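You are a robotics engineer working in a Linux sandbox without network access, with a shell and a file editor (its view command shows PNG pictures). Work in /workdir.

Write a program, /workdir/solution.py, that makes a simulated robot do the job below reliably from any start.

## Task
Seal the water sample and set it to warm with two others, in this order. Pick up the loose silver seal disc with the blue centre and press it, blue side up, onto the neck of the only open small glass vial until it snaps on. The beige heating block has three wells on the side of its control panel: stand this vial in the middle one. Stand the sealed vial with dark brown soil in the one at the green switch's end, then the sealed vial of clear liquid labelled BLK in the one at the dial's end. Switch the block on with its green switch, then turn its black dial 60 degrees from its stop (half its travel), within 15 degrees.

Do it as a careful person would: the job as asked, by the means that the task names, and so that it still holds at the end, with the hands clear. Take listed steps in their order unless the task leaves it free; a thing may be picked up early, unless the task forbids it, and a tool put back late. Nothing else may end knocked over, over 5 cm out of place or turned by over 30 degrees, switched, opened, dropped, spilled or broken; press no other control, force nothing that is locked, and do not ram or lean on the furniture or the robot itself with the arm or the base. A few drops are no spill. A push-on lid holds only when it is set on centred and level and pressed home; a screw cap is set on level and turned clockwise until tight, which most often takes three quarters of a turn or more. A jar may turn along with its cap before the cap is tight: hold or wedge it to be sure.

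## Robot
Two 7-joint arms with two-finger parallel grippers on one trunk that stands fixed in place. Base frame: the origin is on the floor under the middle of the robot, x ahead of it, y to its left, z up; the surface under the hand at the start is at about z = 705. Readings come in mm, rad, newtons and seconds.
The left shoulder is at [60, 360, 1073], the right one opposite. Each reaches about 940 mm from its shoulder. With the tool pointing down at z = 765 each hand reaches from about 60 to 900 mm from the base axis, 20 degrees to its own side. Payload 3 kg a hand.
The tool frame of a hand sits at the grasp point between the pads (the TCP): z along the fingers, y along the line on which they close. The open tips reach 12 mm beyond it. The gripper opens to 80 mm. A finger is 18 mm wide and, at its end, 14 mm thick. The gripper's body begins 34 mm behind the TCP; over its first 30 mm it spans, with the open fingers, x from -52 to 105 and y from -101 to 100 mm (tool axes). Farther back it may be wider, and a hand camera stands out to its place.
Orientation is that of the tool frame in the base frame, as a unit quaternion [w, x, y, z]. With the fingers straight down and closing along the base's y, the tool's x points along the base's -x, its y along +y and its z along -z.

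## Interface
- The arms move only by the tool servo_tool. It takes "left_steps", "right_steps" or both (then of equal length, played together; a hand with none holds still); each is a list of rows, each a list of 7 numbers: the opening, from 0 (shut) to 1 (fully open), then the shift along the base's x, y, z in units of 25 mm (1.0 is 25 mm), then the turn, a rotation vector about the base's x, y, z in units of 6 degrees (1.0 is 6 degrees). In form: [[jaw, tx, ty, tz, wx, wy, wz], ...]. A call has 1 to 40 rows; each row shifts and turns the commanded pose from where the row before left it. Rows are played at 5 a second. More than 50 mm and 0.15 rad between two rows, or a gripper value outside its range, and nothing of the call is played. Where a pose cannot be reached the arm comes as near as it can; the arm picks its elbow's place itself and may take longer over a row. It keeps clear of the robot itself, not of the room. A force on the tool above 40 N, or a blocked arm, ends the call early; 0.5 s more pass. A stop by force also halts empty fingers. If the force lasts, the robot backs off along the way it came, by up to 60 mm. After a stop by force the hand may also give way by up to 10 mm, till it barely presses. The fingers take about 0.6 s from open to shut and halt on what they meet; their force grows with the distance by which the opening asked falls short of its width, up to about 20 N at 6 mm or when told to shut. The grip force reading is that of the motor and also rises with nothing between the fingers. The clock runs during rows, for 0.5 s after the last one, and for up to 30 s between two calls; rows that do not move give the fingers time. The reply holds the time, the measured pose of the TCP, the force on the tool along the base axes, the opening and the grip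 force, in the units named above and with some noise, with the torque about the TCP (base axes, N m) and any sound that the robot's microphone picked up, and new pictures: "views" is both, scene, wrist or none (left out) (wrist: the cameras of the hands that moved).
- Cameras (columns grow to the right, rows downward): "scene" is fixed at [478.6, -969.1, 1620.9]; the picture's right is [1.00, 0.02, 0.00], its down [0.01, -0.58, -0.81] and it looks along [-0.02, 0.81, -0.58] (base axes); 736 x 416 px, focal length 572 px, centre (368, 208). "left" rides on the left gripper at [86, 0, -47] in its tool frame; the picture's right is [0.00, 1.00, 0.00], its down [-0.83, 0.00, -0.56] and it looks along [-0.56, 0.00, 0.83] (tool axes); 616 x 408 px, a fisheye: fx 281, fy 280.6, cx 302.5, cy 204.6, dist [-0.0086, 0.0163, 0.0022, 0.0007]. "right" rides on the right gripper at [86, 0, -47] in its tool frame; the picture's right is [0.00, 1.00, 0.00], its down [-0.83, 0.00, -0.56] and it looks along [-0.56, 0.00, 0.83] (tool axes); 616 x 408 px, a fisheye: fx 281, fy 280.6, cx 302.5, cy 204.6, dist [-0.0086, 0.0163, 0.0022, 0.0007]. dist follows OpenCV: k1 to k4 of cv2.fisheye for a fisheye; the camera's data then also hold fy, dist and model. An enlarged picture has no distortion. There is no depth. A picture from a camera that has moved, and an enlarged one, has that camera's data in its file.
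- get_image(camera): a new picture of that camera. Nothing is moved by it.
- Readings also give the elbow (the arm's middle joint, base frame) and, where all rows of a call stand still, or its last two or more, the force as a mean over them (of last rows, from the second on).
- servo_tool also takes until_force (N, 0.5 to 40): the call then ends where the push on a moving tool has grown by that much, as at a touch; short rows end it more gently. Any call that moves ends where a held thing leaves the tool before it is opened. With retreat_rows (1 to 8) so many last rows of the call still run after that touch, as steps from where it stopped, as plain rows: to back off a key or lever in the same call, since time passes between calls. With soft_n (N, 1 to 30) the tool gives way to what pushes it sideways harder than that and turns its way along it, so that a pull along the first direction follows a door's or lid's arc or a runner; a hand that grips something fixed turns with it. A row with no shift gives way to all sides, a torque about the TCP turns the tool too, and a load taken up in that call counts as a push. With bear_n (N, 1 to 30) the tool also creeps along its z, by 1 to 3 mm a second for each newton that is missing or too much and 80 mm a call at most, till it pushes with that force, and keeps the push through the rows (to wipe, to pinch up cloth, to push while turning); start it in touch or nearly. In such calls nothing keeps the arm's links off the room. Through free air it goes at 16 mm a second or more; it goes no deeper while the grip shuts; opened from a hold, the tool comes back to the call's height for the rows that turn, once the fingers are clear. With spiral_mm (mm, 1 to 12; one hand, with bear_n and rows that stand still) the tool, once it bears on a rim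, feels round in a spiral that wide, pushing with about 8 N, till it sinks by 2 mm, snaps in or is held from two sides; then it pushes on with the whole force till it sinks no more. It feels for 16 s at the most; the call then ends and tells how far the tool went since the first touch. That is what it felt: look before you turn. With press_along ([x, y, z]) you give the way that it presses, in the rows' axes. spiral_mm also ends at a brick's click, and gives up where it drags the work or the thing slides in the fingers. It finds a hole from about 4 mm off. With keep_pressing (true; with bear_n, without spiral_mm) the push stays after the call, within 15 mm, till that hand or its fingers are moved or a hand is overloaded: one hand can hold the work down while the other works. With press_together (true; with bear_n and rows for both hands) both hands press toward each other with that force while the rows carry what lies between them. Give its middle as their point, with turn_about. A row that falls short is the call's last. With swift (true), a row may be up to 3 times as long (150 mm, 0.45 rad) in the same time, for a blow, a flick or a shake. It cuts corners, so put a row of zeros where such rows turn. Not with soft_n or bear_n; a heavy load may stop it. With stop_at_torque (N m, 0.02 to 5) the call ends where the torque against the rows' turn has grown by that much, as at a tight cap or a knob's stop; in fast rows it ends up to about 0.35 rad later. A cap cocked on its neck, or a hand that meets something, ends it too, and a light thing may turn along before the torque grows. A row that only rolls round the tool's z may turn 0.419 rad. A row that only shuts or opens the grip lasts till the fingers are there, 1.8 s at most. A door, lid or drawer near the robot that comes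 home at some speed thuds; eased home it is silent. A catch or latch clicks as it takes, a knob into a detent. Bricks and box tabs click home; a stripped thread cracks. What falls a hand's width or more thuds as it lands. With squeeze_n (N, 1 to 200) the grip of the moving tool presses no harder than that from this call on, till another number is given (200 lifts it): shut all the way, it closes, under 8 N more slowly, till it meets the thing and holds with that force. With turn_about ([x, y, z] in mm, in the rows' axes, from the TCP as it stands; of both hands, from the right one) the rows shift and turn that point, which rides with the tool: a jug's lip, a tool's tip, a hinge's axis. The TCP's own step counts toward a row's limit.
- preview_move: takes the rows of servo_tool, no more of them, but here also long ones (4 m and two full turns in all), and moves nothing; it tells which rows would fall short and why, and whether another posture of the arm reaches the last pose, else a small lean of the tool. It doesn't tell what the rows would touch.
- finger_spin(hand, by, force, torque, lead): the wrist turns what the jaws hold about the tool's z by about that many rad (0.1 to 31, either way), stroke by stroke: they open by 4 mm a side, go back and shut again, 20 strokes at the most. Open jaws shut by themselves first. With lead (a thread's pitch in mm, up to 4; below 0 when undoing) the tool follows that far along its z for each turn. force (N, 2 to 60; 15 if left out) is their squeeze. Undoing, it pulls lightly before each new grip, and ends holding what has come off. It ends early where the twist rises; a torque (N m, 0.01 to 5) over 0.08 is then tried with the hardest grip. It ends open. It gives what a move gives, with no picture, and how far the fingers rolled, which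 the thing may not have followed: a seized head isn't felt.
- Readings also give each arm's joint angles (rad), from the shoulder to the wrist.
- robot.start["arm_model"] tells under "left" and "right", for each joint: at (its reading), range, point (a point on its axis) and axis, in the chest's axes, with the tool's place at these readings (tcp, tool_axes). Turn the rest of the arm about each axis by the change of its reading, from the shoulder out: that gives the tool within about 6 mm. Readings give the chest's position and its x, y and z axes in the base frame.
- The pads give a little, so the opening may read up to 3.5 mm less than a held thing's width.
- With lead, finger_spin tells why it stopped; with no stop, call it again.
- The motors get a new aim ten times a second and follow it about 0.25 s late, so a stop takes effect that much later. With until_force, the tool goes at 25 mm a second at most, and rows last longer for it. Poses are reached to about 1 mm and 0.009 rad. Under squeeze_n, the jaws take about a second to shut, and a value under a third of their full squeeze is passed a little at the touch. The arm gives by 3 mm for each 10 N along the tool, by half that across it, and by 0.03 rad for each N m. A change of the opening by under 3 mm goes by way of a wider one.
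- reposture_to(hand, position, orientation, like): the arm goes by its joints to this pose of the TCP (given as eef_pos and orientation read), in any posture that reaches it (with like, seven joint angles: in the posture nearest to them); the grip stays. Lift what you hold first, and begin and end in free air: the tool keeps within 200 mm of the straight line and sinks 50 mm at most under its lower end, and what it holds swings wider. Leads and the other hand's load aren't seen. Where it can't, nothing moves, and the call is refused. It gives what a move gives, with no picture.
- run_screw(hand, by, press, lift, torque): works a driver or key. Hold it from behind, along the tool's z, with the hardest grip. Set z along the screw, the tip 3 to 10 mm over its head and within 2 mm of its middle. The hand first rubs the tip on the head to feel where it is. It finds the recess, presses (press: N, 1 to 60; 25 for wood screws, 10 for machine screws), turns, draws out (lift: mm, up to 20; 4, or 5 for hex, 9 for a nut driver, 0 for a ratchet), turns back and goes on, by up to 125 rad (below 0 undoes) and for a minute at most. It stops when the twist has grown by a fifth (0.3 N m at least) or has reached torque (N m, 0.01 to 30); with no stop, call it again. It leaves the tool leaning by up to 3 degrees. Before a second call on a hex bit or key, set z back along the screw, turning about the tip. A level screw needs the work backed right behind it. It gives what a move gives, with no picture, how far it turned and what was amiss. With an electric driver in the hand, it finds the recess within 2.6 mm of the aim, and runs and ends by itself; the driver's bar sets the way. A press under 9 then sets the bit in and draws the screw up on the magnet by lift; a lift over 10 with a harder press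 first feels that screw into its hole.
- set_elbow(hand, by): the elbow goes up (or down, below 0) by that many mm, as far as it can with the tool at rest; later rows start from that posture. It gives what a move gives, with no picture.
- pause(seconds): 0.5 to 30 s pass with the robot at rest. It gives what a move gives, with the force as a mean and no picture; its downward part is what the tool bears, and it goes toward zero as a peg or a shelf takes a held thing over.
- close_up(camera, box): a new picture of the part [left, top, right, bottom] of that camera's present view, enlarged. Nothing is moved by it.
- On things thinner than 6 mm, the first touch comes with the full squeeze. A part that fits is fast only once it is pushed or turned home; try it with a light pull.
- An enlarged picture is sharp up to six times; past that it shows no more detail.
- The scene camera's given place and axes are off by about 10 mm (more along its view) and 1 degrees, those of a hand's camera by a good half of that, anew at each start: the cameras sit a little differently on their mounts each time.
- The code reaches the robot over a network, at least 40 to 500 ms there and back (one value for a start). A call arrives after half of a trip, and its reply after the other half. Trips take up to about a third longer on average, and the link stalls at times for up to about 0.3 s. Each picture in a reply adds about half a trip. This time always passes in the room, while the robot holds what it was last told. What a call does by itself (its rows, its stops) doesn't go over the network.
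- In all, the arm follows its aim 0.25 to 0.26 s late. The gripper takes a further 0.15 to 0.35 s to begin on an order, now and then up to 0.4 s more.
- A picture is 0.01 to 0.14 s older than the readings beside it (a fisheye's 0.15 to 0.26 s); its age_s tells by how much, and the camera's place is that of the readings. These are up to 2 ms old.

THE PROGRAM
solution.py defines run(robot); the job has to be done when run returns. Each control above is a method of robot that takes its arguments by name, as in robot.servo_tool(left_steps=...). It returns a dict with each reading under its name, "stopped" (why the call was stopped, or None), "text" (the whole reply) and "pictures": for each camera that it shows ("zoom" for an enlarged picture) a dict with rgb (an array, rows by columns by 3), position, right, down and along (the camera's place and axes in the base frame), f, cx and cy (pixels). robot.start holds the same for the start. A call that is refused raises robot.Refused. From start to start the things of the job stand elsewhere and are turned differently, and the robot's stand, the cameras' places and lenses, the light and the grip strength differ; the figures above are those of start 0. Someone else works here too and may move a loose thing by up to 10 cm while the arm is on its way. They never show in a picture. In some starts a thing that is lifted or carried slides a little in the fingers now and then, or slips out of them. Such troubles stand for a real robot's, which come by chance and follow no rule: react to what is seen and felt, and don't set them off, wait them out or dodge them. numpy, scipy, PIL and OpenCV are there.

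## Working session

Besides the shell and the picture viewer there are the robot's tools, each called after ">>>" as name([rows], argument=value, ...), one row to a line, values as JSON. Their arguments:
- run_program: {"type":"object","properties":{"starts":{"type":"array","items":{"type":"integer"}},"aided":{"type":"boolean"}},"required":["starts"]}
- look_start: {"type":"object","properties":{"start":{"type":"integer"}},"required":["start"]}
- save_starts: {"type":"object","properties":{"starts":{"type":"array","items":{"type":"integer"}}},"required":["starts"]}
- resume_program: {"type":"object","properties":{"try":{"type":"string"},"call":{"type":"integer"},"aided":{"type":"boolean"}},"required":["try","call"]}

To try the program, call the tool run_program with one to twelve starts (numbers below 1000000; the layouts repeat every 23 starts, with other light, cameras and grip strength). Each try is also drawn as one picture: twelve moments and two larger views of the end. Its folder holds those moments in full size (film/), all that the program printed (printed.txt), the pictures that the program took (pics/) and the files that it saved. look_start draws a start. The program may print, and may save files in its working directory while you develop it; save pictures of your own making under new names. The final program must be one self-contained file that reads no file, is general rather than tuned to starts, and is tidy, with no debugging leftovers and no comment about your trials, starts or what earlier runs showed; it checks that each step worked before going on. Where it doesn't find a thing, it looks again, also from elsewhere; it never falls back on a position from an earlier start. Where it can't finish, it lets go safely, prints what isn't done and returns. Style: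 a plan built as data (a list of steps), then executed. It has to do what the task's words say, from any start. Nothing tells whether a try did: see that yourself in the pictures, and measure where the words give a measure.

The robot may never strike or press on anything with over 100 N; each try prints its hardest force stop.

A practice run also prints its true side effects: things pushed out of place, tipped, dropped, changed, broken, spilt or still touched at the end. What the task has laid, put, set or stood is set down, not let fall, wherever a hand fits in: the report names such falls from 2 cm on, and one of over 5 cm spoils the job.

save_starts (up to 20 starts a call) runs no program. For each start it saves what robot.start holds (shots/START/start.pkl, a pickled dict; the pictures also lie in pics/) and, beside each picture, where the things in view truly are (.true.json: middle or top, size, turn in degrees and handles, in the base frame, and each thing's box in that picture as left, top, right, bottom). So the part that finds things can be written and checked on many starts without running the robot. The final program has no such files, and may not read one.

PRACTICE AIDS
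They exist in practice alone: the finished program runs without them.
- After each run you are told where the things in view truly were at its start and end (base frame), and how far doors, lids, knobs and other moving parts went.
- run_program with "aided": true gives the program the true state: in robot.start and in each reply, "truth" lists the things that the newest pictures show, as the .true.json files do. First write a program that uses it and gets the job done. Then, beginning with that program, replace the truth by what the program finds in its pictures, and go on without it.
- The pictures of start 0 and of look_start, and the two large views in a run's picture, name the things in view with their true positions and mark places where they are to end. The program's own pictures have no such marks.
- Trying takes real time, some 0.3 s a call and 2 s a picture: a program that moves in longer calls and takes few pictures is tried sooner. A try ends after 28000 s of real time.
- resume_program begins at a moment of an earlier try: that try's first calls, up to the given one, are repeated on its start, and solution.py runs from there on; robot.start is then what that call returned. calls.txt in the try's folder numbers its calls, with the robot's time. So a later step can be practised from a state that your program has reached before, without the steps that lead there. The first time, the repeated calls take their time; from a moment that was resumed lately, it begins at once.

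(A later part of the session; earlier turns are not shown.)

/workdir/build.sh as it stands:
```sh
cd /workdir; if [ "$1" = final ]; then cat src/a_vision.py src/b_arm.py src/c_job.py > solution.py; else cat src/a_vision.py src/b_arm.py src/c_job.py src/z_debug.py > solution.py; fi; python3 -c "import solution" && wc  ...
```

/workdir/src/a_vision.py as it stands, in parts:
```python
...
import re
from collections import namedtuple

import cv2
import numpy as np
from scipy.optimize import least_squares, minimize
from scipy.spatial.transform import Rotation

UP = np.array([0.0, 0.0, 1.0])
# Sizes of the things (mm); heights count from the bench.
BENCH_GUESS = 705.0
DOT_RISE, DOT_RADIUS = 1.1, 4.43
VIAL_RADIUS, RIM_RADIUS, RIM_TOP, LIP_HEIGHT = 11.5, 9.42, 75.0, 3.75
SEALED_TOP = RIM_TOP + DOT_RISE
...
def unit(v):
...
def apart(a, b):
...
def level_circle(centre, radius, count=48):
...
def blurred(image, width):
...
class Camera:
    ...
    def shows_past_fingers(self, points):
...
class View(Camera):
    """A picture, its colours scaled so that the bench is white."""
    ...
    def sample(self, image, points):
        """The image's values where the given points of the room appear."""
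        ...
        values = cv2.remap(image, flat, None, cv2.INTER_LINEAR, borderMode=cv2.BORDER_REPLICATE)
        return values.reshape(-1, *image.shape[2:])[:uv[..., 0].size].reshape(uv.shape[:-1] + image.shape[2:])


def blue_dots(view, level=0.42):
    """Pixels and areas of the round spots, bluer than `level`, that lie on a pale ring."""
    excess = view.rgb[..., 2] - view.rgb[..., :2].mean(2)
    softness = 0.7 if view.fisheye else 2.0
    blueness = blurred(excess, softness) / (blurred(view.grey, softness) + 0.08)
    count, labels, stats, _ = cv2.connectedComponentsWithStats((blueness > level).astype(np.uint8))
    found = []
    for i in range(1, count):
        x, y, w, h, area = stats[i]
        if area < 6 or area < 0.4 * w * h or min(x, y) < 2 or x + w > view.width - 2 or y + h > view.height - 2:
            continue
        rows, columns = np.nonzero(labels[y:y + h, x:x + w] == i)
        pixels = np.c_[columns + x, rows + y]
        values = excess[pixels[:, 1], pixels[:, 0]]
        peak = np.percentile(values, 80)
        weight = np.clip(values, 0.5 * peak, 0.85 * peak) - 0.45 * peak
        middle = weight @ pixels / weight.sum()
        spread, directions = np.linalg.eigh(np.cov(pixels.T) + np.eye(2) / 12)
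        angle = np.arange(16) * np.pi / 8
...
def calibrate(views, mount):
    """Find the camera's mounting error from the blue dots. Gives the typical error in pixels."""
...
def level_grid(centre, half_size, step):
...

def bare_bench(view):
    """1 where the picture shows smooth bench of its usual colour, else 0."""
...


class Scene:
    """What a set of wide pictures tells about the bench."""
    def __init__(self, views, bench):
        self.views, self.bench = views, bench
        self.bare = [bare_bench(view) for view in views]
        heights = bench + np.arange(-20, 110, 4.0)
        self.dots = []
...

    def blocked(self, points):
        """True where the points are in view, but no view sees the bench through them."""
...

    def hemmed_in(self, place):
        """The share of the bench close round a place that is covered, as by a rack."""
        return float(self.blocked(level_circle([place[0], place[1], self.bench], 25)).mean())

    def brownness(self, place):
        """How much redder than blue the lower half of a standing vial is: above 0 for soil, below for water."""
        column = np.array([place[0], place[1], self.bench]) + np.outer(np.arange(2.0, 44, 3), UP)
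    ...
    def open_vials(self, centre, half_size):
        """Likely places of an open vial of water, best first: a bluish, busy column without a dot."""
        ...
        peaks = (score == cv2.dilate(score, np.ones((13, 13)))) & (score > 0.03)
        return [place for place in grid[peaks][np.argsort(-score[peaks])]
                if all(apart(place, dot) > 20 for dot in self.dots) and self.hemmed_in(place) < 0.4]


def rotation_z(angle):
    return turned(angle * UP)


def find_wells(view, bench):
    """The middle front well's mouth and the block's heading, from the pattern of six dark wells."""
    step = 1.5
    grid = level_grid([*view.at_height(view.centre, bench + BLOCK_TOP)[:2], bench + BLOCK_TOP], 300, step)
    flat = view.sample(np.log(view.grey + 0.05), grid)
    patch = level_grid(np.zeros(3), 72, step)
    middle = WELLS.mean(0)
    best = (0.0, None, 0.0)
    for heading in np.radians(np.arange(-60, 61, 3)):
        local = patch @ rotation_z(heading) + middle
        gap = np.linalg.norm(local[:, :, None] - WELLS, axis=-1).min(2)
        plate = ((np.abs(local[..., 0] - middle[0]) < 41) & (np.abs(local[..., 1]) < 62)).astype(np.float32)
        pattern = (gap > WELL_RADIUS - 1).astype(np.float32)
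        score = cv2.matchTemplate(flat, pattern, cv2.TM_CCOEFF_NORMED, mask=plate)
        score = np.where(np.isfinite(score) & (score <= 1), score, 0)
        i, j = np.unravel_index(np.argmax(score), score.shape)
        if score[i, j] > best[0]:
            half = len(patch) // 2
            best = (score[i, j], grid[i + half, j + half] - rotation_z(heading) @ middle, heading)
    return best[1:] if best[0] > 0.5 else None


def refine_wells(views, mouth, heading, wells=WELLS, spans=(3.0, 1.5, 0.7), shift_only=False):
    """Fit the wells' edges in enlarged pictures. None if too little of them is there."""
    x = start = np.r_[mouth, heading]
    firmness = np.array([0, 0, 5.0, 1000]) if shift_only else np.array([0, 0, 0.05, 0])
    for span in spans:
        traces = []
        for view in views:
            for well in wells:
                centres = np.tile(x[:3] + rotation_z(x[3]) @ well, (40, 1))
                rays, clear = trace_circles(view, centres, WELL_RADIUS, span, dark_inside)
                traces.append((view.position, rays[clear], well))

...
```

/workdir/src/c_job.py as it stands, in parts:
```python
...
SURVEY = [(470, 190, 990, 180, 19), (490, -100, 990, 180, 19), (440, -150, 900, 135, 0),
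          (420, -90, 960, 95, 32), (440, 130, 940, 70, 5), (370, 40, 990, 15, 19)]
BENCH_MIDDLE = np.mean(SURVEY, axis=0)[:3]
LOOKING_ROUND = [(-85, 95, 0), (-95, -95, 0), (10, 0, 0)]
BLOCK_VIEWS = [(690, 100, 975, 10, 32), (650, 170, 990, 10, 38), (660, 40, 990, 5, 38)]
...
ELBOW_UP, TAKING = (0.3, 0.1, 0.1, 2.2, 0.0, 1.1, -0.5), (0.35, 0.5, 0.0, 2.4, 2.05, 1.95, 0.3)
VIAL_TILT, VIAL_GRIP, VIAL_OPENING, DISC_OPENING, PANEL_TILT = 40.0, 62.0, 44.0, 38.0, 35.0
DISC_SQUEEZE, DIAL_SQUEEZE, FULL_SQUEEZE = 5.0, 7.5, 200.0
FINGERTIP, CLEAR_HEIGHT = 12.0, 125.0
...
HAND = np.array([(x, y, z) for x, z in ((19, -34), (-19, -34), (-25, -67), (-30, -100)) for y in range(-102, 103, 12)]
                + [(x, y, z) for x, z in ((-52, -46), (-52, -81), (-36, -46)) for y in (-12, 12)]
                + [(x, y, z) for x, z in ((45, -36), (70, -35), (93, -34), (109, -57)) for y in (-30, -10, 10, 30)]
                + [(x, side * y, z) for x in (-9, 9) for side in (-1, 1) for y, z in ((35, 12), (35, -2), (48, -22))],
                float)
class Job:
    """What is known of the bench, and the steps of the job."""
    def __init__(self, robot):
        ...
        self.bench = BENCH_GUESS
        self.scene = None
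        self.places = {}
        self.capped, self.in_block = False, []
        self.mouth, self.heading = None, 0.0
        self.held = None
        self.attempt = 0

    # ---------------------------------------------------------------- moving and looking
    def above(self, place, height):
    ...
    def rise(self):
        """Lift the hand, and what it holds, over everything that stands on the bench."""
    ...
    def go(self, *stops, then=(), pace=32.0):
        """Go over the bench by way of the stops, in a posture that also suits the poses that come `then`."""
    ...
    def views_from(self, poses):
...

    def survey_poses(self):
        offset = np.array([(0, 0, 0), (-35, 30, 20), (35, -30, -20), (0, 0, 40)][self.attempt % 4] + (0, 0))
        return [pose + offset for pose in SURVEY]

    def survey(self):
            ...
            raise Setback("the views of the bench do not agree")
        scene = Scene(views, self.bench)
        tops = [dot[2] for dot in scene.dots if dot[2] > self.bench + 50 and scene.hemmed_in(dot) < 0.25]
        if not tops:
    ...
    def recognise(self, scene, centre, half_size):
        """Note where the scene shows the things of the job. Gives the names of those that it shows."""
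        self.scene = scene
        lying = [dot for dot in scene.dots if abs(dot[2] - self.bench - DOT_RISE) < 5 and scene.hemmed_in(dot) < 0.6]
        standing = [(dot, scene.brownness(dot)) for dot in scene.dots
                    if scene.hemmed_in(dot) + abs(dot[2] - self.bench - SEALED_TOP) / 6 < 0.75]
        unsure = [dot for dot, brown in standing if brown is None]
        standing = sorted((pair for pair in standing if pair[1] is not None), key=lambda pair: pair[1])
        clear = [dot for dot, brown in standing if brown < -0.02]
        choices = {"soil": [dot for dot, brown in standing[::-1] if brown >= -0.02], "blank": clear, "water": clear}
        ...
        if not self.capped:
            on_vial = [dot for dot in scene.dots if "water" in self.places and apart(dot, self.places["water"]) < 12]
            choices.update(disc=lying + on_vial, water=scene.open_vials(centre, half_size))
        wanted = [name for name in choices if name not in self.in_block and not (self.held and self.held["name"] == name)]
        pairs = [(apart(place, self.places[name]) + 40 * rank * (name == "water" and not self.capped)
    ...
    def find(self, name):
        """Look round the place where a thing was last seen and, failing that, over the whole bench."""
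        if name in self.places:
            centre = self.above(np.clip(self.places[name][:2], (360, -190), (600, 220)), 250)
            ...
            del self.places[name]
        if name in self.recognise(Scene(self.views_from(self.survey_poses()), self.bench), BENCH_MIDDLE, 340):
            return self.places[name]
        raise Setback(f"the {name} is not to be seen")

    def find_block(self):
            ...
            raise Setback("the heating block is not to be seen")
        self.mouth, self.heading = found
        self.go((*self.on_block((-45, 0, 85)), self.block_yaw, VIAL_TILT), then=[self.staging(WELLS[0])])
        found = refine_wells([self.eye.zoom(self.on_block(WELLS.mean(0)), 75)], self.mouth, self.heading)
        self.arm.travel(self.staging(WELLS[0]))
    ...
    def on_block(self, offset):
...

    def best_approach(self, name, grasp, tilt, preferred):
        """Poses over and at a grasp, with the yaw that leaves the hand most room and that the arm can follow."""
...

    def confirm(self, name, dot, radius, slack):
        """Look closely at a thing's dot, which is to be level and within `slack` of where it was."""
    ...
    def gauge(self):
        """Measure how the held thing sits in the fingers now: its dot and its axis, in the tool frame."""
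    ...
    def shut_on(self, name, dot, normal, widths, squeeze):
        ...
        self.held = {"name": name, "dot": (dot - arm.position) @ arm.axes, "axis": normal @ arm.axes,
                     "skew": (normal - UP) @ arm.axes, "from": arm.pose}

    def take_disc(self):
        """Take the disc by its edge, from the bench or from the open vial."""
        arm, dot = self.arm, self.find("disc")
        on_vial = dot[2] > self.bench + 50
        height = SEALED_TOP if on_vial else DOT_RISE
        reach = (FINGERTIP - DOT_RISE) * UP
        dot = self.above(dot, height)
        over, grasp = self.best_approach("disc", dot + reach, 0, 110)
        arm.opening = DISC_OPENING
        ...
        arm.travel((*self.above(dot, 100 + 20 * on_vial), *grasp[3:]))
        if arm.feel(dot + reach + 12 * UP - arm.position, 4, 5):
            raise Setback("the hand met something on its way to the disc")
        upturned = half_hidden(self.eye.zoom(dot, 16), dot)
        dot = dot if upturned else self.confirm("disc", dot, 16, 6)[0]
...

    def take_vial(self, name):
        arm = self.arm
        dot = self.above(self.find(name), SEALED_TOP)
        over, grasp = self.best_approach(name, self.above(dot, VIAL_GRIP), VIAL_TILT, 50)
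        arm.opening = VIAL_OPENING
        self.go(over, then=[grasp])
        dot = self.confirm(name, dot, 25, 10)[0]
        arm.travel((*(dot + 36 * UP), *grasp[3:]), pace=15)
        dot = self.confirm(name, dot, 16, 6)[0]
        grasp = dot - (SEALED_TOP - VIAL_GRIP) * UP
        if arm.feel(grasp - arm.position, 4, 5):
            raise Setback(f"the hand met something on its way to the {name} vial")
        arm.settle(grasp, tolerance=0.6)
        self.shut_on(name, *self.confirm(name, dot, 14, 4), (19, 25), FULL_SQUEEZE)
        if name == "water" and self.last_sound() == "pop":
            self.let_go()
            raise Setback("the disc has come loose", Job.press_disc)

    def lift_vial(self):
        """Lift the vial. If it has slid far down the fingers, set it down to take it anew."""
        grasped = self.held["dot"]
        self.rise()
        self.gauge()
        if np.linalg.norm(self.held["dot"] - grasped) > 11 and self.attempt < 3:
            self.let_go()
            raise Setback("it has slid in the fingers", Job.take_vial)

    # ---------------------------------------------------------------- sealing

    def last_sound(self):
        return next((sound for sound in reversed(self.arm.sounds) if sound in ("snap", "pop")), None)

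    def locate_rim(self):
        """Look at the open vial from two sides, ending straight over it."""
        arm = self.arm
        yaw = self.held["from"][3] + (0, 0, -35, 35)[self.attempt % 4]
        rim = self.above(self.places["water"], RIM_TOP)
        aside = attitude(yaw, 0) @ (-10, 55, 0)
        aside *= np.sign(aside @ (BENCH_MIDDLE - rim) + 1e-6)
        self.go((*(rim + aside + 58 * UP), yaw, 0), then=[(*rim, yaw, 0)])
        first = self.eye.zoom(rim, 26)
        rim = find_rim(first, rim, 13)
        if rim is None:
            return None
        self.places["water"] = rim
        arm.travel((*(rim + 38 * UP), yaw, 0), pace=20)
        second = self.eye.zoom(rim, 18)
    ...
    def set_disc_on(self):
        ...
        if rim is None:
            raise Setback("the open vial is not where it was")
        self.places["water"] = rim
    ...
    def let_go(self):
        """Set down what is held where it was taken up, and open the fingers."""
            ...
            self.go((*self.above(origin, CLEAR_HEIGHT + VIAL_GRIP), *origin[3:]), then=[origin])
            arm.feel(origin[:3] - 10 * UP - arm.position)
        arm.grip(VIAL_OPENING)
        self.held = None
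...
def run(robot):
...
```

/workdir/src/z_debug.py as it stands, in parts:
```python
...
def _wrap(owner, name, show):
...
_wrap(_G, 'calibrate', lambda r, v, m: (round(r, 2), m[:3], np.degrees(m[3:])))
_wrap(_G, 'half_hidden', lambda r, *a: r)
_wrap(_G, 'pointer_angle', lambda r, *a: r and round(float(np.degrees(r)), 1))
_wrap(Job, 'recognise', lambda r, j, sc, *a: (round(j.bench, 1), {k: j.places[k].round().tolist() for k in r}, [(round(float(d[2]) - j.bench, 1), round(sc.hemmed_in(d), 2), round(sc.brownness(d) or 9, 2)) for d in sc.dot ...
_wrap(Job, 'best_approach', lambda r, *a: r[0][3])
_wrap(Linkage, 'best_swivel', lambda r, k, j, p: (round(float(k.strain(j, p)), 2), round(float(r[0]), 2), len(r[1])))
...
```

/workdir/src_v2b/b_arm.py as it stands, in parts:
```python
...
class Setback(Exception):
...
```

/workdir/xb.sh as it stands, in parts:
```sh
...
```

View /workdir/tmp/a.png

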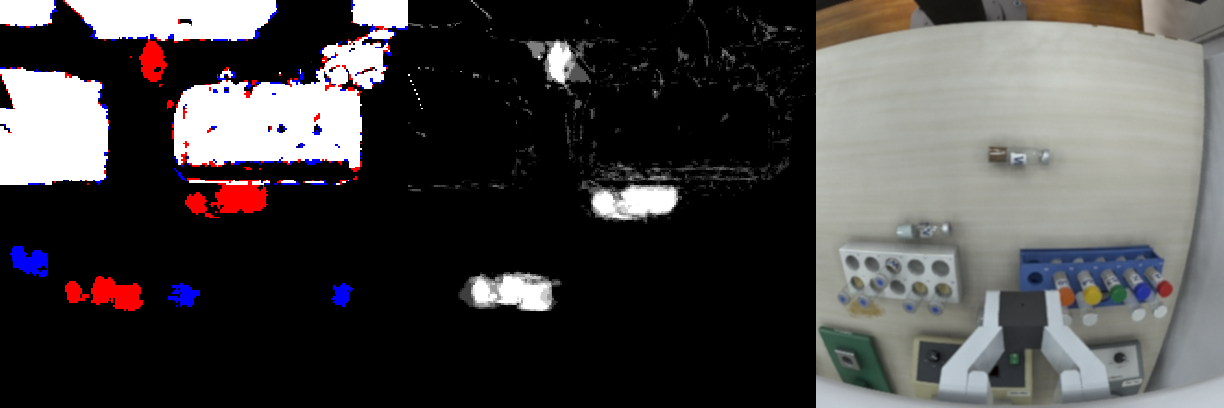

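```bash
cd /workdir; python3 - <<'E'
p='src/a_vision.py';s=open(p).read()
def rep(a,b,n=1):
    global s
    assert s.count(a)==n,(a,s.count(a));s=s.replace(a,b)
rep('from collections import namedtuple\n','from collections import namedtuple\nfrom functools import cached_property\n')
rep('from scipy.optimize import least_squares, minimize\n','from scipy.ndimage import distance_transform_edt, map_coordinates\nfrom scipy.optimize import least_squares\n')
a=s.index('def bare_bench(view):');b=s.index('class Scene:')
s=s[:a]+s[b:]
rep('''        return values.reshape(-1, *image.shape[2:])[:uv[..., 0].size].reshape(uv.shape[:-1] + image.shape[2:])
''','''        return values.reshape(-1, *image.shape[2:])[:uv[..., 0].size].reshape(uv.shape[:-1] + image.shape[2:])

    @cached_property
    def bare(self):
        """1 where the picture shows smooth bench of its usual colour, else 0."""
        rgb = blurred(self.rgb, 1.2)
        grey = rgb.mean(2) + 0.02
        tint = np.maximum(np.abs(rgb[..., 2] - rgb[..., 0] + 0.02 * grey), np.abs(rgb[..., 1] - rgb[..., ::2].mean(2)))
        busy = blurred(np.abs(np.log(grey) - blurred(np.log(grey), 2.5)), 1.2)
        return ((tint < 0.08 * grey) & (grey > 0.45) & (busy < 0.016)).astype(np.float32)


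def sightings_through(views, points):
    """For each point: how many views show it, and how many of those see the bare bench through it."""
    shown, clear = np.zeros((2, *points.shape[:-1]), int)
    for view in views:
        inside = view.shows_past_fingers(points)
        shown += inside
        clear[inside] += view.sample(view.bare, points[inside]) > 0.5 if inside.any() else 0
    return shown, clear
''')
rep('''        self.bare = [bare_bench(view) for view in views]
''','')
a=s.index('    def blocked(self, points):');b=s.index('    def brownness(')
s=s[:a]+'''    def hemmed_in(self, place):
        """The share of the bench close round a place that no view sees bare, as under a rack."""
        shown, clear = sightings_through(self.views, level_circle([place[0], place[1], self.bench], 25))
        return float(np.mean((shown > 0) & (clear == 0)))

'''+s[b:]
rep('''                if all(apart(place, dot) > 20 for dot in self.dots) and self.hemmed_in(place) < 0.4]
''','''                if all(apart(place, dot) > 20 for dot in self.dots) and self.hemmed_in(place) < 0.4]

    def fallen_vials(self, earlier, centre, half_size):
        """Middles and both directions of the patches, shaped like a lying vial, that were bare in an earlier scene."""
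        grid = level_grid([centre[0], centre[1], self.bench + VIAL_RADIUS], half_size, 2.0)
        (shown, clear), (shown_then, clear_then) = (sightings_through(scene.views, grid) for scene in (self, earlier))
        fresh = (clear_then / np.maximum(shown_then, 1) - clear / np.maximum(shown, 1) > 0.45) & (shown > 0)
        count, labels = cv2.connectedComponents((blurred(fresh.astype(np.float32), 2.0) > 0.4).astype(np.uint8))
        found = []
        for points in (grid[labels == i] for i in range(1, count)):
            if len(points) > 150:
                spread, directions = np.linalg.eigh(np.cov(points.T))
                width, length = np.sqrt(12 * spread[1:])
                if width < 45 and 50 < length < 115:
                    found.append((abs(length - 80) + abs(width - 27), points.mean(0), directions[:, 2]))
        return [(middle, sign * along) for _, middle, along in sorted(found, key=lambda f: f[0]) for sign in (1, -1)]


class Space:
    """The room over the bench. What no picture so far has shown the bench through counts as filled."""
    STEPS = np.array([5.0, 5.0, 10.0])

    def __init__(self, centre):
        self.heights = self.STEPS[2] * np.arange(1, 13)
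        self.points = level_grid(centre, 340, self.STEPS[0])[:, :, None] + np.outer(self.heights, UP)
        self.shown, self.free = np.zeros((2, *self.points.shape[:3]), bool)

    def add(self, views):
        shown, clear = sightings_through(views, self.points[~self.free])
        self.shown[~self.free] |= shown > 0
        self.free[~self.free] = clear > 0

    def near(self, place, radius):
        return np.linalg.norm(self.points[:, :, 0, :2] - place[:2], axis=-1) < radius

    def gaps(self, vials, spared):
        """A function that tells how far points are from the vials and from all else but what is at `spared`."""
        filled = self.shown & ~self.free
        filled[..., 2:] = np.minimum.accumulate(filled[..., 2:], axis=2)
        bare = self.free[..., 0]
        before_the_edge = ~np.maximum.accumulate(bare, axis=0) & bare.any(0)
        filled[before_the_edge | self.near(spared, 22)] = False
        for vial in vials:
            filled[self.near(vial, VIAL_RADIUS + 2)] |= self.heights < SEALED_TOP + 5
        gaps = distance_transform_edt(np.pad(~filled, ((0, 0), (0, 0), (0, 4)), constant_values=True), self.STEPS)
        return lambda points: map_coordinates(gaps, ((points - self.points[0, 0, 0]) / self.STEPS).T, order=1, mode="nearest")

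    def free_place(self, vials, preferred):
        """A place on the bench with much room round it."""
        bare = self.free[..., 0] & ~np.any([self.near(vial, VIAL_RADIUS) for vial in vials], axis=0)
        room = np.minimum(distance_transform_edt(np.pad(bare, 1), self.STEPS[:2])[1:-1, 1:-1], 100)
        merit = room - 0.15 * np.linalg.norm(self.points[:, :, 0, :2] - preferred[:2], axis=-1)
        return self.points[:, :, 0][np.unravel_index(np.argmax(merit), merit.shape)]
''')
open(p,'w').write(s)

p='src/c_job.py';s=open(p).read()
rep('''VIAL_TILT, VIAL_GRIP, VIAL_OPENING, DISC_OPENING, PANEL_TILT = 40.0, 62.0, 44.0, 38.0, 35.0
''','''VIAL_TILT, STEEP_TILT, FALLEN_TILT, PANEL_TILT = 40.0, 10.0, -20.0, 35.0
VIAL_GRIP, VIAL_OPENING, DISC_OPENING = 62.0, 44.0, 38.0
''')
rep('''                + [(x, y, z) for x, z in ((-52, -46), (-52, -81), (-36, -46)) for y in (-12, 12)]
''','''                + [(x, y, z) for x, z in ((-52, -46), (-52, -81), (-36, -46), (-45, -140), (-45, -180)) for y in (-12, 12)]
''')
rep('''        self.scene = None
        self.places = {}
''','''        self.first_scene = self.scene = self.space = None
        self.places, self.strangers = {}, []
''')
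rep('''        self.held = None
        self.attempt = 0
''','''        self.held = None
        self.attempt, self.bumps = 0, []
''')
rep('''    def survey_poses(self):
        offset = np.array([(0, 0, 0), (-35, 30, 20), (35, -30, -20), (0, 0, 40)][self.attempt % 4] + (0, 0))
''','''    def survey_poses(self):
        offset = np.array([(0, 0, 0), (-35, 30, 20), (35, -30, -20), (0, 0, 40)][self.attempt % 4] + (0, 0))
''')
rep('''        self.places = {}
        self.recognise(Scene(views, self.bench), BENCH_MIDDLE, 340)
        missing = {"disc", "water", "soil", "blank"} - set(self.places)
        if missing and self.attempt < 2:
            raise Setback("not found: " + ", ".join(sorted(missing)))
''','''        self.first_scene, self.space = Scene(views, self.bench), Space(self.above(BENCH_MIDDLE + (100, 0, 0), 0))
        self.places = {}
        missing = {"disc", "water", "soil", "blank"} - self.recognise(self.first_scene, BENCH_MIDDLE, 340)
        if not missing:
            self.strangers = [dot for dot in self.scene.dots if min(apart(dot, p) for p in self.places.values()) > 20]
        elif self.attempt < 2:
            raise Setback("not found: " + ", ".join(sorted(missing)))
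''')
rep('''        self.scene = scene
        lying = [dot for dot in scene.dots if abs(dot[2] - self.bench - DOT_RISE) < 5 and scene.hemmed_in(dot) < 0.6]
        standing = [(dot, scene.brownness(dot)) for dot in scene.dots
                    if scene.hemmed_in(dot) + abs(dot[2] - self.bench - SEALED_TOP) / 6 < 0.75]
''','''        self.scene = scene
        self.space.add(scene.views)
        dots = [dot for dot in scene.dots if all(apart(dot, other) > 10 for other in self.strangers)]
        lying = [dot for dot in dots if abs(dot[2] - self.bench - DOT_RISE) < 5 and scene.hemmed_in(dot) < 0.6]
        standing = [(dot, scene.brownness(dot)) for dot in dots
                    if scene.hemmed_in(dot) + abs(dot[2] - self.bench - SEALED_TOP) / 6 < 0.75 + 0.3 * bool(self.strangers)]
''')
rep('''            on_vial = [dot for dot in scene.dots if''','''            on_vial = [dot for dot in dots if''')
rep('''        """Look round the place where a thing was last seen and, failing that, over the whole bench."""
''','''        """Look round where a thing was last seen and, failing that, over the whole bench. Gives its place or None."""
''')
rep('''        if name in self.recognise(Scene(self.views_from(self.survey_poses()), self.bench), BENCH_MIDDLE, 340):
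            return self.places[name]
        raise Setback(f"the {name} is not to be seen")
''','''        self.recognise(Scene(self.views_from(self.survey_poses()), self.bench), BENCH_MIDDLE, 340)
        return self.places.get(name)
''')
rep('''        self.mouth, self.heading = found
        self.go((*self.on_block((-45, 0, 85))''','''        self.mouth, self.heading = found
        self.space.add([view])
        self.go((*self.on_block((-45, 0, 85))''')
a=s.index('    def best_approach(');b=s.index('    def confirm(')
s=s[:a]+'''    def other_vials(self, name):
        known = [place for other, place in self.places.items() if other not in (name, "disc", *self.in_block)]
        return known + self.strangers

    def best_approach(self, name, grasp, tilts, preferred):
        """Poses over and at a grasp that leave the hand room and that the arm can follow, at the first tilt if it can."""
        gaps = self.space.gaps(self.other_vials(name), grasp)

        def merit(way):
            yaw, tilt = way
            room = np.minimum(gaps(grasp + HAND @ attitude(yaw, tilt).T), 25)
            bumps = sum(abs(yaw - pose[3]) < 25 and abs(tilt - pose[4]) < 5 for pose in self.bumps)
            return (3 * min(room.min(), 12) + 0.5 * room.min() + 2 * room.mean() - 0.08 * abs(yaw - preferred)
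                    - 30 * (tilt != tilts[0]) - 40 * bumps)

        best = (-np.inf, None)
        for way in sorted(((yaw, tilt) for tilt in tilts for yaw in range(-40, 251, 10)), key=merit, reverse=True):
            if merit(way) > best[0]:
                poses = (*self.above(grasp, CLEAR_HEIGHT + VIAL_GRIP if self.held else CLEAR_HEIGHT + 35), *way), (*grasp, *way)
                strain = self.arm.foresee(*poses)[0]
                if strain < 1.7:
                    best = max(best, (merit(way) - 40 * max(strain - 1, 0), poses), key=lambda choice: choice[0])
        if best[1] is None:
            raise Setback(f"the arm cannot reach the {name}'s place")
        return best[1]

    def come_down(self, goal):
        """Lower the open hand round a thing, noting the pose if it meets something."""
        if self.arm.feel(goal - self.arm.position, 4, 5):
            self.bumps.append(self.arm.pose)
            raise Setback("the hand met something on its way down")

'''+s[b:]
rep('''                     "skew": (normal - UP) @ arm.axes, "from": arm.pose}
''','''                     "skew": (normal - UP) @ arm.axes, "from": arm.pose}
        self.bumps = []
''')
rep('''        arm, dot = self.arm, self.find("disc")
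''','''        arm, dot = self.arm, self.find("disc")
        if dot is None:
            raise Setback("the disc is not to be seen")
''')
rep('dot + reach, 0, 110)','dot + reach, [0], 110)')
rep('''        if arm.feel(dot + reach + 12 * UP - arm.position, 4, 5):
            raise Setback("the hand met something on its way to the disc")
''','''        self.come_down(dot + reach + 12 * UP)
''')
a=s.index('    def take_vial(self, name):');b=s.index('    # ---------------------------------------------------------------- sealing')
s=s[:a]+'''    def take_vial(self, name):
        arm, dot = self.arm, self.find(name)
        arm.opening = VIAL_OPENING
        if dot is None:
            self.take_fallen(name)
            return
        dot = self.above(dot, SEALED_TOP)
        over, grasp = self.best_approach(name, self.above(dot, VIAL_GRIP), [VIAL_TILT, STEEP_TILT], 50)
        self.go(over, then=[grasp])
        dot = self.confirm(name, dot, 25, 10)[0]
        arm.travel((*(dot + 36 * UP), *grasp[3:]), pace=15)
        dot = self.confirm(name, dot, 16, 6)[0]
        grasp = dot - (SEALED_TOP - VIAL_GRIP) * UP
        self.come_down(grasp)
        arm.settle(grasp, tolerance=0.6)
        self.shut_on(name, *self.confirm(name, dot, 14, 4), (19, 25), FULL_SQUEEZE)
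        if name == "water" and self.last_sound() == "pop":
            self.let_go()
            raise Setback("the disc has come loose", Job.press_disc)

    def take_fallen(self, name):
        """Take a vial that lies on the bench, with its cap on the camera's side of the hand."""
        arm = self.arm

        def facing(along):
            return np.clip((np.degrees(np.arctan2(along[1], along[0])) + 80) % 360 - 80, -60, 260), FALLEN_TILT

        for middle, along in self.scene.fallen_vials(self.first_scene, BENCH_MIDDLE + (100, 0, 0), 330):
            self.go((*self.above(middle + 70 * along, CLEAR_HEIGHT + 35), *facing(along)))
            seen = self.eye.dot(middle + SEALED_TOP / 2 * along, 30, along)
            if seen is not None and seen[1] @ along > 0.85:
                break
        else:
            raise Setback(f"the {name} vial is not to be seen")
        dot, along = self.above(seen[0], VIAL_RADIUS), unit(seen[1] * (1, 1, 0))
        grasp = dot - 20 * along + 4.5 * UP
        arm.opening = 2 * VIAL_RADIUS + 10
        self.go((*self.above(grasp, CLEAR_HEIGHT + 35), *facing(along)), then=[(*grasp, *facing(along))])
        self.come_down(grasp + 30 * UP)
        seen = self.eye.dot(dot, 16, along)
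        if seen is None:
            raise Setback(f"the {name} vial is no longer where it lay")
        grasp = self.above(seen[0], VIAL_RADIUS) - 20 * along + 4.5 * UP
        arm.settle(grasp + 28 * UP, tolerance=0.8)
        self.come_down(grasp)
        self.shut_on(name, seen[0], along, (19, 25), FULL_SQUEEZE)

    def lift_vial(self):
        """Lift the vial. Unless it is held as the wells call for, stand it on a free place, to take it anew."""
        arm, name, grasped, tilt = self.arm, self.held["name"], self.held["dot"], self.held["from"][4]
        self.rise()
        self.gauge()
        slid = np.linalg.norm(self.held["dot"] - grasped) > 11 and self.attempt < 3
        if abs(tilt - VIAL_TILT) < 10 and not slid:
            return
        place = self.space.free_place(self.other_vials(name), BENCH_MIDDLE)
        self.go((*self.above(place, CLEAR_HEIGHT + VIAL_GRIP), 60, 20))
        upright = tilt + 90 if tilt < FALLEN_TILT / 2 else tilt
        self.held["from"] = np.array(self.best_approach(name, self.above(place, 55), [upright], 40)[1])
        self.let_go()
        self.places[name] = place
        raise Setback("it has been set down on a free place, for a better hold", Job.take_vial)

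'''+s[b:]
rep('''        if rim is None:
            self.find("water")
            rim = self.locate_rim()
''','''        if rim is None and self.find("water") is not None:
            rim = self.locate_rim()
''')
rep('''            raise Setback("the open vial is not where it was")''','''            raise Setback("the open vial is not to be seen")''')
rep('''            arm.feel(origin[:3] - 10 * UP - arm.position)
''','''            arm.feel(origin[:3] - 15 * UP - arm.position)
''')
open(p,'w').write(s)
p='src/z_debug.py';s=open(p).read()
rep("lambda r, *a: r[0][3])","lambda r, *a: r[0][3:])")
rep("_wrap(_G, 'half_hidden'","_wrap(Scene, 'fallen_vials', lambda r, *a: r[::2])\n_wrap(_G, 'half_hidden'")
open(p,'w').write(s)
E
sh build.sh; grep -n minimize src/*.py; cat tmp/fake.py tmp/k10.py
```

```text
1448 solution.py
"""kinematics-only stand-in"""
import sys,pickle,numpy as np,json,glob
sys.path.insert(0,'/workdir')
from scipy.spatial.transform import Rotation as R
import importlib.util
src=''.join(open('/workdir/src/'+f).read() for f in ('a_vision.py','b_arm.py','c_job.py'))
import types
S=types.ModuleType('S');exec(compile(src,'S','exec'),S.__dict__)
class Refused(Exception):pass
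class Fake:
    Refused=Refused
    def __init__(s,start):
        s.start=start;s.K={h:S.Linkage(start,h) for h in('left','right')};s.j={h:np.array(start[h+'_joint angles']) for h in s.K}
        s.cmd={h:list(s.K[h].forward(s.j[h])[:2]) for h in s.K};s.w=80;s.rep=0;s.log=[];s.label='';s.rows=0
        s.start=dict(start,**s.read())
    def read(s):
        d={'stopped':None,'text':'','pictures':s.start['pictures']}
        for h in s.K:
            p,t=s.K[h].forward(s.j[h])[:2];d[h+'_eef_pos']=p;d[h+'_orientation']=np.roll(R.from_matrix(t).as_quat(),1);d[h+'_joint angles']=s.j[h];d[h+'_gripper_width']=s.w;d[h+'_ft_force']=[0,0,0]
        return d
    def note(s,j,b,err):
        K=s.K['left'];tcp,_,P,A=K.forward(j);sh,el,wr=P[[0,3,5]]
        side=max(el[1]+60*abs(A[3,1]),wr[1]+60*abs(A[5,1]));room=np.minimum(j-K.range[:,0],K.range[:,1]-j)
        s.log.append((s.label,side,el[2],room.min(),room.argmin(),np.abs(j-b).max(),err,j.copy(),tcp,el,wr))
    def servo_tool(s,left_steps=None,right_steps=None,until_force=None,**k):
        h='left' if left_steps else 'right';K=s.K[h];s.cmd[h]=list(K.forward(s.j[h])[:2])
        for r in left_steps or right_steps:
            s.rows+=1
            s.w=max(r[0]*80,21);s.cmd[h][0]=s.cmd[h][0]+25*np.array(r[1:4]);s.cmd[h][1]=R.from_rotvec(np.radians(6*np.array(r[4:]))).as_matrix()@s.cmd[h][1]
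            b=s.j[h]
            for _ in range(3): s.j[h]=np.clip(K.step_toward(s.j[h],*s.cmd[h])[0],*K.range.T)
            if h=='left': s.note(s.j[h],b,np.linalg.norm(K.forward(s.j[h])[0]-s.cmd[h][0]))
        return s.read()
    def reposture_to(s,hand,position,orientation,like):
        K=s.K[hand];j=np.array(like);t=R.from_quat(np.roll(orientation,-1)).as_matrix();s.rep+=1
        for _ in range(30): j=np.clip(K.step_toward(j,np.array(position),t)[0],*K.range.T)
        a=s.j[hand]
        for u in np.linspace(0,1,8): x=a+(j-a)*u;s.note(x,x,0)
        s.j[hand]=j;return s.read()
class Eye:
    def __init__(s,arm): s.mount=np.zeros(6)
    def look(s): return types.SimpleNamespace(white=np.ones(3))
    def zoom(s,*a): return None
    def dot(s,e,r=16,normal=S.UP): return np.array(e,float),np.array(normal,float)
class Scene:
    dots=[]
    def __init__(s,*a): pass
    def blocked(s,p): return np.zeros(p.shape[:-1],bool)
    def hemmed_in(s,d): return 0
W={}
def recognise(s,scene,*a):
    s.scene=scene
    for k in('disc','water','soil','blank'):
        if k not in s.in_block and not(k=='disc' and s.capped) and not (s.held and s.held['name']==k): s.places[k]=np.array([*W[k],706 if k=='disc' else 781.])
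    return set(s.places)
S.Eye=Eye;S.Scene=Scene;Scene.dots=[np.array([0,0,781.1])];S.Job.recognise=recognise;S.calibrate=lambda *a:0
S.find_wells=S.refine_wells=lambda *a,**k:(np.array([*W['well'],827.]),0.0);S.green_spot=lambda *a:1
S.find_rim=lambda v,g,r:g;S.refine_rim=lambda v,r,*a:r
def lit(*a): W['lit']=W.get('lit',0)+1;return W['lit']>1
def ptr(*a): W['p']=W.get('p',0)+1;return -1.05 if W['p']==1 else 0
S.display_lit=lit;S.pointer_angle=ptr
def snd(s): W['s']=W.get('s',0)+1;return 'snap' if W['s']>1 else None
S.Job.last_sound=snd
def feel(s,shift,*a,**k):
    shift=np.array(shift,float);touch=sys._getframe(1).f_code.co_name not in('take_vial',) and not(sys._getframe(1).f_code.co_name=='take_disc' and shift[2]<-20)
    if touch: shift=shift*(1-5.5/np.linalg.norm(shift))
    s.shift(shift);return touch
S.Arm.feel=feel
ST={}
def layout(n):
    T={}
    for f in glob.glob(f'/workdir/shots/{n}/pics/*.true.json'):
        d=json.load(open(f))
        for t in (d if isinstance(d,list) else d.get('things',d)): T[t['name']]=t
    return T
def go(start,places):
    W.clear();W.update(places);f=Fake(start);msgs=[]
    S.print=lambda *a:msgs.append(a[0])
    plan=S.PLAN
    def lab(w,a):
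        def g(job,**k): f.label=w;return a(job,**k)
        return g
    S.PLAN=[(w,lab(w,a),d) for w,a,d in plan]
    try:S.run(f)
    finally:S.PLAN=plan
    return f,msgs
def report(f):
    L=[l for l in f.log if not l[0].startswith('move the')];o=[]
    for i,sg,nm in((1,1,'side'),(2,-1,'elz'),(3,-1,'room'),(5,1,'jerk'),(6,1,'err')):
        l=max(L,key=lambda l:sg*l[i]);o.append(f"{nm} {l[i]:.2f}{'(J%d)'%(l[4]+1) if i==3 else ''} @{l[0][:16]}")
    return f'rep {f.rep} rows {f.rows} '+'; '.join(o)
import sys;sys.path.insert(0,'/workdir/tmp')
from fake import *
from multiprocessing import Pool
def case(a):
    n,mv=a
    st=pickle.load(open(f'/workdir/shots/{n%23}/start.pkl','rb'));T=layout(n%23);rng=np.random.default_rng(n)
    w=np.array(T['uncrimped water vial']['centre'][:2])
    P=dict(water=w,disc=w+(-60,-100),soil=w+(0,170),well=w+(401,180),blank=np.array(T.get('blank headspace vial',{'centre':[*(w+(0,290)),0]})['centre'][:2]))
    if mv:
        for k in('water','disc','soil','blank'):
            for _ in range(99):
                a=rng.uniform(0,6.3);p=P[k]+rng.uniform(40,100)*np.array([np.cos(a),np.sin(a)])
                if -150<p[0]-w[0]<110 and p[1]-w[1]<400 and all(np.linalg.norm(p-P[o])>60 for o in P if o!=k): P[k]=p;break
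    f,m=go(st,P)
    return f"{n} w{P['water'].round()} b{P['blank'].round()} "+report(f)+(' !! '+str(m[:2]) if m else '')
if __name__=='__main__':
    a,b,mv=map(int,sys.argv[1:4])
    with Pool() as p:
        for r in p.imap(case,[(n,mv) for n in range(a,b)]): print(r)
```

```bash
cd /workdir; cat > tmp/n6.py <<'E'
from n1 import *
import glob,time
from multiprocessing import Pool
def one(run):
    L=pickle.load(open(run+'/log.pkl','rb'));G=[e for e in L if e['call']=='get_image']
    mount=np.zeros(6);A=[View(e['pic'],mount) for e in G[:6]];calibrate(A,mount)
    first=Scene(A,705.3);b=np.median([d[2] for d in first.dots if d[2]>755 and first.hemmed_in(d)<0.25])-SEALED_TOP
    first=Scene(A,b);sp=Space(np.array([548,7,b]));t=time.time();sp.add(A);t=time.time()-t;sp.add([View(G[6]['pic'],mount)])
    rest=[View(e['pic'],mount) for e in G if 'find' in e['chain']][:12];out=[]
    w=min(first.open_vials(BENCH_MIDDLE,340)[:1],key=lambda p:0)
    for B in [A]+[rest[i:i+3] for i in range(0,len(rest),3)]:
        sc=Scene(B,b)
        if B is not A: sp.add(B)
        for d in sc.dots:
            if d[2]<b+50: continue
            ring=sp.near(d,28)&~sp.near(d,21)
            rack=d[0]-w[0]>135
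            out.append((rack,first.hemmed_in(d),float((~sp.free[ring][:,:4]).any(1).mean()),float((~sp.free[ring][:,0]).mean()),abs(d[2]-b-SEALED_TOP),d[0]-w[0],d[1]-w[1],t))
    return out
with Pool(4) as P: R=np.array(sum(P.map(one,sorted(glob.glob('runs/02[679]_start*'))),[]))
np.set_printoptions(precision=2,suppress=True)
for k,nm in((0,'job'),(1,'rack')):
    r=R[R[:,0]==k];print(nm,len(r))
    for c,n in((1,'first'),(2,'space any4'),(3,'space l0'),(4,'dz')): print('  ',n,np.percentile(r[:,c],[0,1,5,50,95,99,100]),' +dz/6',np.percentile(r[:,c]+r[:,4]/6,[0,1,99,100]))
print(R[:,7].max())
E
OMP_NUM_THREADS=1 python3 tmp/n6.py
```

```text
job 169
   first [0.   0.   0.   0.   0.1  0.17 0.21]  +dz/6 [0.   0.   0.39 1.27]
   space any4 [0.   0.   0.   0.   0.12 0.19 0.21]  +dz/6 [0.   0.   0.4  1.29]
   space l0 [0.   0.   0.   0.   0.09 0.14 0.16]  +dz/6 [0.   0.   0.36 1.27]
   dz [0.   0.01 0.02 0.37 1.54 1.85 7.63]  +dz/6 [0.   0.01 2.16 8.91]
rack 329
   first [0.4  0.43 0.52 0.94 1.   1.   1.  ]  +dz/6 [0.79 0.99 2.13 6.33]
   space any4 [0.93 0.93 0.95 1.   1.   1.   1.  ]  +dz/6 [1.1  1.27 2.17 6.33]
   space l0 [0.41 0.47 0.51 0.93 1.   1.   1.  ]  +dz/6 [0.66 0.96 2.17 6.33]
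   dz [ 0.58  1.7   2.43  4.02  5.69  7.13 32.01]  +dz/6 [ 0.68  1.98  8.32 37.34]
1.1049656867980957
```

```bash
cd /workdir; python3 - <<'E'
p='src/a_vision.py';s=open(p).read()
def rep(a,b,n=1):
    global s
    assert s.count(a)==n,(a,s.count(a));s=s.replace(a,b)
a=s.index('    def hemmed_in(self, place):');b=s.index('    def brownness(')
s=s[:a]+s[b:]
rep('''        return [place for place in grid[peaks][np.argsort(-score[peaks])]
                if all(apart(place, dot) > 20 for dot in self.dots) and self.hemmed_in(place) < 0.4]
''','''        places = grid[peaks][np.argsort(-score[peaks])]
        return [place for place in places if all(apart(place, dot) > 20 for dot in self.dots)]
''')
rep('''    def __init__(self, centre):
        self.heights''','''    def __init__(self, centre, views):
        self.heights''')
rep('''        self.shown, self.free = np.zeros((2, *self.points.shape[:3]), bool)
''','''        self.shown, self.free = np.zeros((2, *self.points.shape[:3]), bool)
        self.add(views)
''')
rep('''    def gaps(self, vials, spared):''','''    def hemmed_in(self, place):
        """The share of the ring round a place that is not known to be free, as in a rack."""
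        ring = ~self.free[self.near(place, 28) & ~self.near(place, 21), :4]
        return float(ring.any(1).mean()) if len(ring) else 1.0

    def gaps(self, vials, spared):''')
rep("level_grid(centre, 340, self.STEPS[0])","level_grid(centre, BENCH_REACH, self.STEPS[0])")
rep("BENCH_GUESS = 705.0\n","BENCH_GUESS, BENCH_REACH = 705.0, 360.0\n")
rep("    def fallen_vials(self, earlier, centre, half_size):","    def fallen_vials(self, earlier, centre):")
rep("self.bench + VIAL_RADIUS], half_size, 2.0)","self.bench + VIAL_RADIUS], BENCH_REACH, 2.0)")
open(p,'w').write(s)
p='src/c_job.py';s=open(p).read()
rep("BENCH_MIDDLE = np.mean(SURVEY, axis=0)[:3]\n","BENCH_MIDDLE = np.array([480.0, 20.0])\n")
rep("        self.places, self.strangers = {}, []\n","        self.places = {}\n")
a=s.index('        scene = Scene(views, self.bench)\n');b=s.index('    def recognise(')
s=s[:a]+'''        space = Space(self.above(BENCH_MIDDLE, 0), views)
        tops = [dot[2] for dot in Scene(views, self.bench).dots if dot[2] > self.bench + 50 and space.hemmed_in(dot) < 0.5]
        if not tops:
            raise Setback("no sealed vial stands free on the bench")
        self.bench = float(np.median(tops)) - SEALED_TOP
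        self.first_scene, self.space, self.places = Scene(views, self.bench), Space(self.above(BENCH_MIDDLE, 0), []), {}
        missing = {"disc", "water", "soil", "blank"} - self.recognise(self.first_scene, BENCH_MIDDLE, BENCH_REACH)
        if missing and self.attempt < 2:
            raise Setback("not found: " + ", ".join(sorted(missing)))

'''+s[b:]
a=s.index('        dots = [dot for dot in scene.dots if all(');b=s.index('        unsure = ')
s=s[:a]+'''        dots = [dot for dot in scene.dots if self.space.hemmed_in(dot) < 0.75]
        lying = [dot for dot in dots if abs(dot[2] - self.bench - DOT_RISE) < 5]
        standing = [(dot, scene.brownness(dot)) for dot in dots if abs(dot[2] - self.bench - SEALED_TOP) < 5]
'''+s[b:]
rep('''            choices.update(disc=lying + on_vial, water=scene.open_vials(centre, half_size))
''','''            unsealed = [place for place in scene.open_vials(centre, half_size) if self.space.hemmed_in(place) < 0.4]
            choices.update(disc=lying + on_vial, water=unsealed)
''')
rep("self.bench), BENCH_MIDDLE, 340)","self.bench), BENCH_MIDDLE, BENCH_REACH)")
rep('''        known = [place for other, place in self.places.items() if other not in (name, "disc", *self.in_block)]
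        return known + self.strangers
''','''        return [place for other, place in self.places.items() if other not in (name, "disc", *self.in_block)]
''')
rep("self.first_scene, BENCH_MIDDLE + (100, 0, 0), 330)","self.first_scene, BENCH_MIDDLE)")
rep('''        aside *= np.sign(aside @ (BENCH_MIDDLE - rim) + 1e-6)''','''        aside *= np.sign(aside[:2] @ (BENCH_MIDDLE - rim[:2]) + 1e-6)''')
open(p,'w').write(s)
p='src/a_vision.py';s=open(p).read()
rep('''        bare = self.free[..., 0] & ~np.any([self.near(vial, VIAL_RADIUS) for vial in vials], axis=0)
''','''        bare = self.free[..., :4].all(2) & ~np.any([self.near(vial, VIAL_RADIUS) for vial in vials], axis=0)
''')
open(p,'w').write(s)
p='src/z_debug.py';s=open(p).read()
rep("round(sc.hemmed_in(d), 2)","round(j.space.hemmed_in(d), 2)")
open(p,'w').write(s)
E
sh build.sh
cat > tmp/n7.py <<'E'
# replay recognition and approach choice on logged pictures
from n1 import *
import glob,time,types
from multiprocessing import Pool
import solution as S
def one(run):
    L=pickle.load(open(run+'/log.pkl','rb'));G=[e for e in L if e['call']=='get_image']
    st=pickle.load(open('shots/0/start.pkl','rb'));job=Job(types.SimpleNamespace(start=st));mount=job.eye.mount
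    job.views_from=lambda poses:[View(e['pic'],mount) for e in G[:6]]
    try: job.survey()
    except Setback as e: return run,str(e)
    job.space.add([View(G[6]['pic'],mount)]);out=[];F=[e for e in G if 'find' in e['chain']]
    for i in range(0,len(F)-2,3):
        e=F[i+2];ch=e['chain']
        name='disc' if 'take_disc' in ch else None
        if not name and 'take_vial' not in ch: continue
        sc=Scene([View(x['pic'],mount) for x in F[i:i+3]],job.bench)
        nxt=next(x for x in L if x['n']>e['n'] and x['chain'][:1]==['travel'] and 'left_eef_pos' in x['reply']);pos=nxt['reply']['left_eef_pos']
        if not name:
            job.capped=True;job.places.pop('disc',None);name=min(job.places,key=lambda k:apart(job.places[k],pos))
        if apart(job.places[name],pos)>30: continue
        if name not in job.recognise(sc,job.places[name],140): out.append(name+' MISSED');continue
        job.arm.reply=next(x for x in L if x['n']==e['n']-1)['reply']
        g=job.above(job.places[name],12 if name=='disc' else 62);t=time.time()
        over,gr=job.best_approach(name,g,[0] if name=='disc' else [40,10],110 if name=='disc' else 50);t=time.time()-t
        gap=job.space.gaps(job.other_vials(name),g)(g+HAND@attitude(*gr[3:]).T).min()
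        job.arm.reply=nxt['reply']
        out.append(f'{name[0]} {gr[3]}/{gr[4]} gap {gap:.0f} (was {job.arm.pose[3]:.0f})'+(f' {t:.0f}s' if t>3 else ''))
        if name!='disc': job.in_block.append(name)
    return run[5:],'; '.join(out)
with Pool(4) as P:
    for r in P.map(one,sorted(glob.glob('runs/02[679]_start*'))): print(*r)
E
OMP_NUM_THREADS=1 python3 tmp/n7.py
```

```text
1445 solution.py
026_start26 d 20/0 gap 30 (was 10); w 50/40 gap 32 (was 10); s 50/40 gap 38 (was 20); b 50/40 gap 37 (was 40)
026_start28 d 20/0 gap 32 (was 120); d 120/0 gap 13 (was 20); w 50/40 gap 35 (was 10); s 50/40 gap 59 (was 10); b 50/40 gap 36 (was 50)
026_start31 d 20/0 gap 33 (was 120); w 50/40 gap 38 (was 10); water MISSED; s 50/40 gap 26 (was 10); water MISSED; soil MISSED; b 140/40 gap 24 (was 180)
026_start33 d 20/0 gap 31 (was 120); w 50/40 gap 36 (was 10); s 50/40 gap 43 (was 60); b 100/40 gap 30 (was 180)
027_start34 d 20/0 gap 32 (was 120); w 50/40 gap 36 (was 20); s 50/40 gap 62 (was 70); b 30/40 gap 26 (was 30)
027_start35 d 20/0 gap 30 (was 120); w 50/40 gap 36 (was 20); s 50/40 gap 62 (was 20); b 50/40 gap 54 (was 90)
027_start36 d 20/0 gap 31 (was 120); w 50/40 gap 36 (was 20); s 50/40 gap 60 (was 20); b 50/40 gap 69 (was 80)
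027_start37 d 120/0 gap 13 (was 120); w 50/40 gap 36 (was 20); s 50/40 gap 61 (was 70); b 120/40 gap 35 (was 140)
027_start38 d 20/0 gap 34 (was 120); w 50/40 gap 35 (was 20); s 50/40 gap 59 (was 20); b 50/40 gap 54 (was 40)
027_start39 d 20/0 gap 34 (was 120); w 50/40 gap 35 (was 20); s 70/40 gap 27 (was 70); b 50/40 gap 67 (was 70)
027_start40 d 20/0 gap 34 (was 120); w 50/40 gap 36 (was 20); s 50/40 gap 57 (was 20); b 50/40 gap 60 (was 80)
027_start41 d 20/0 gap 30 (was 120); w 50/40 gap 35 (was 10); s 50/40 gap 59 (was 20); b 30/40 gap 28 (was 20)
029_start42 d 20/0 gap 31 (was 119); w 50/40 gap 36 (was 20); s 50/40 gap 38 (was 70); b 70/40 gap 26 (was 130)
029_start43 d 20/0 gap 30 (was 20); w 50/40 gap 32 (was 70); s 50/40 gap 36 (was 70); b 50/40 gap 28 (was 40)
029_start44 d 20/0 gap 34 (was 120); w 50/40 gap 35 (was 20); s 70/40 gap 27 (was 70); b 100/40 gap 28 (was 150)
029_start45 d 20/0 gap 34 (was 20); w 50/40 gap 31 (was 20); s 50/40 gap 32 (was 70); b 30/40 gap 20 (was 50)
029_start46 d 20/0 gap 30 (was 120); w 50/40 gap 36 (was 10); s 50/40 gap 56 (was 70); b 50/40 gap 27 (was 50)
029_start47 d 20/0 gap 30 (was 120); w 50/40 gap 37 (was 20); s 50/40 gap 43 (was 70); b 10/40 gap 24 (was 20)
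029_start48 d 20/0 gap 30 (was 120); w 50/40 gap 35 (was 10); s 50/40 gap 57 (was 69); b 50/40 gap 69 (was 80)
029_start49 d 20/0 gap 30 (was 20); w 50/40 gap 32 (was 70); s 50/40 gap 37 (was 70); b 50/40 gap 41 (was 70)
029_start50 d 20/0 gap 35 (was 120); w 50/40 gap 35 (was 20); s 50/40 gap 58 (was 20); b 50/40 gap 61 (was 100)
029_start51 d 20/0 gap 35 (was 120); w 50/40 gap 36 (was 20); s 50/40 gap 62 (was 20); b 50/40 gap 36 (was 50)
029_start52 d 20/0 gap 32 (was 120); d 120/0 gap 14 (was 120)
029_start53 d 120/0 gap 13 (was 120); w 50/40 gap 36 (was 20); s 70/40 gap 24 (was 70); b 120/40 gap 27 (was 180)
```

```bash
cd /workdir; sh xb.sh x1
```

```text
(no output)
```

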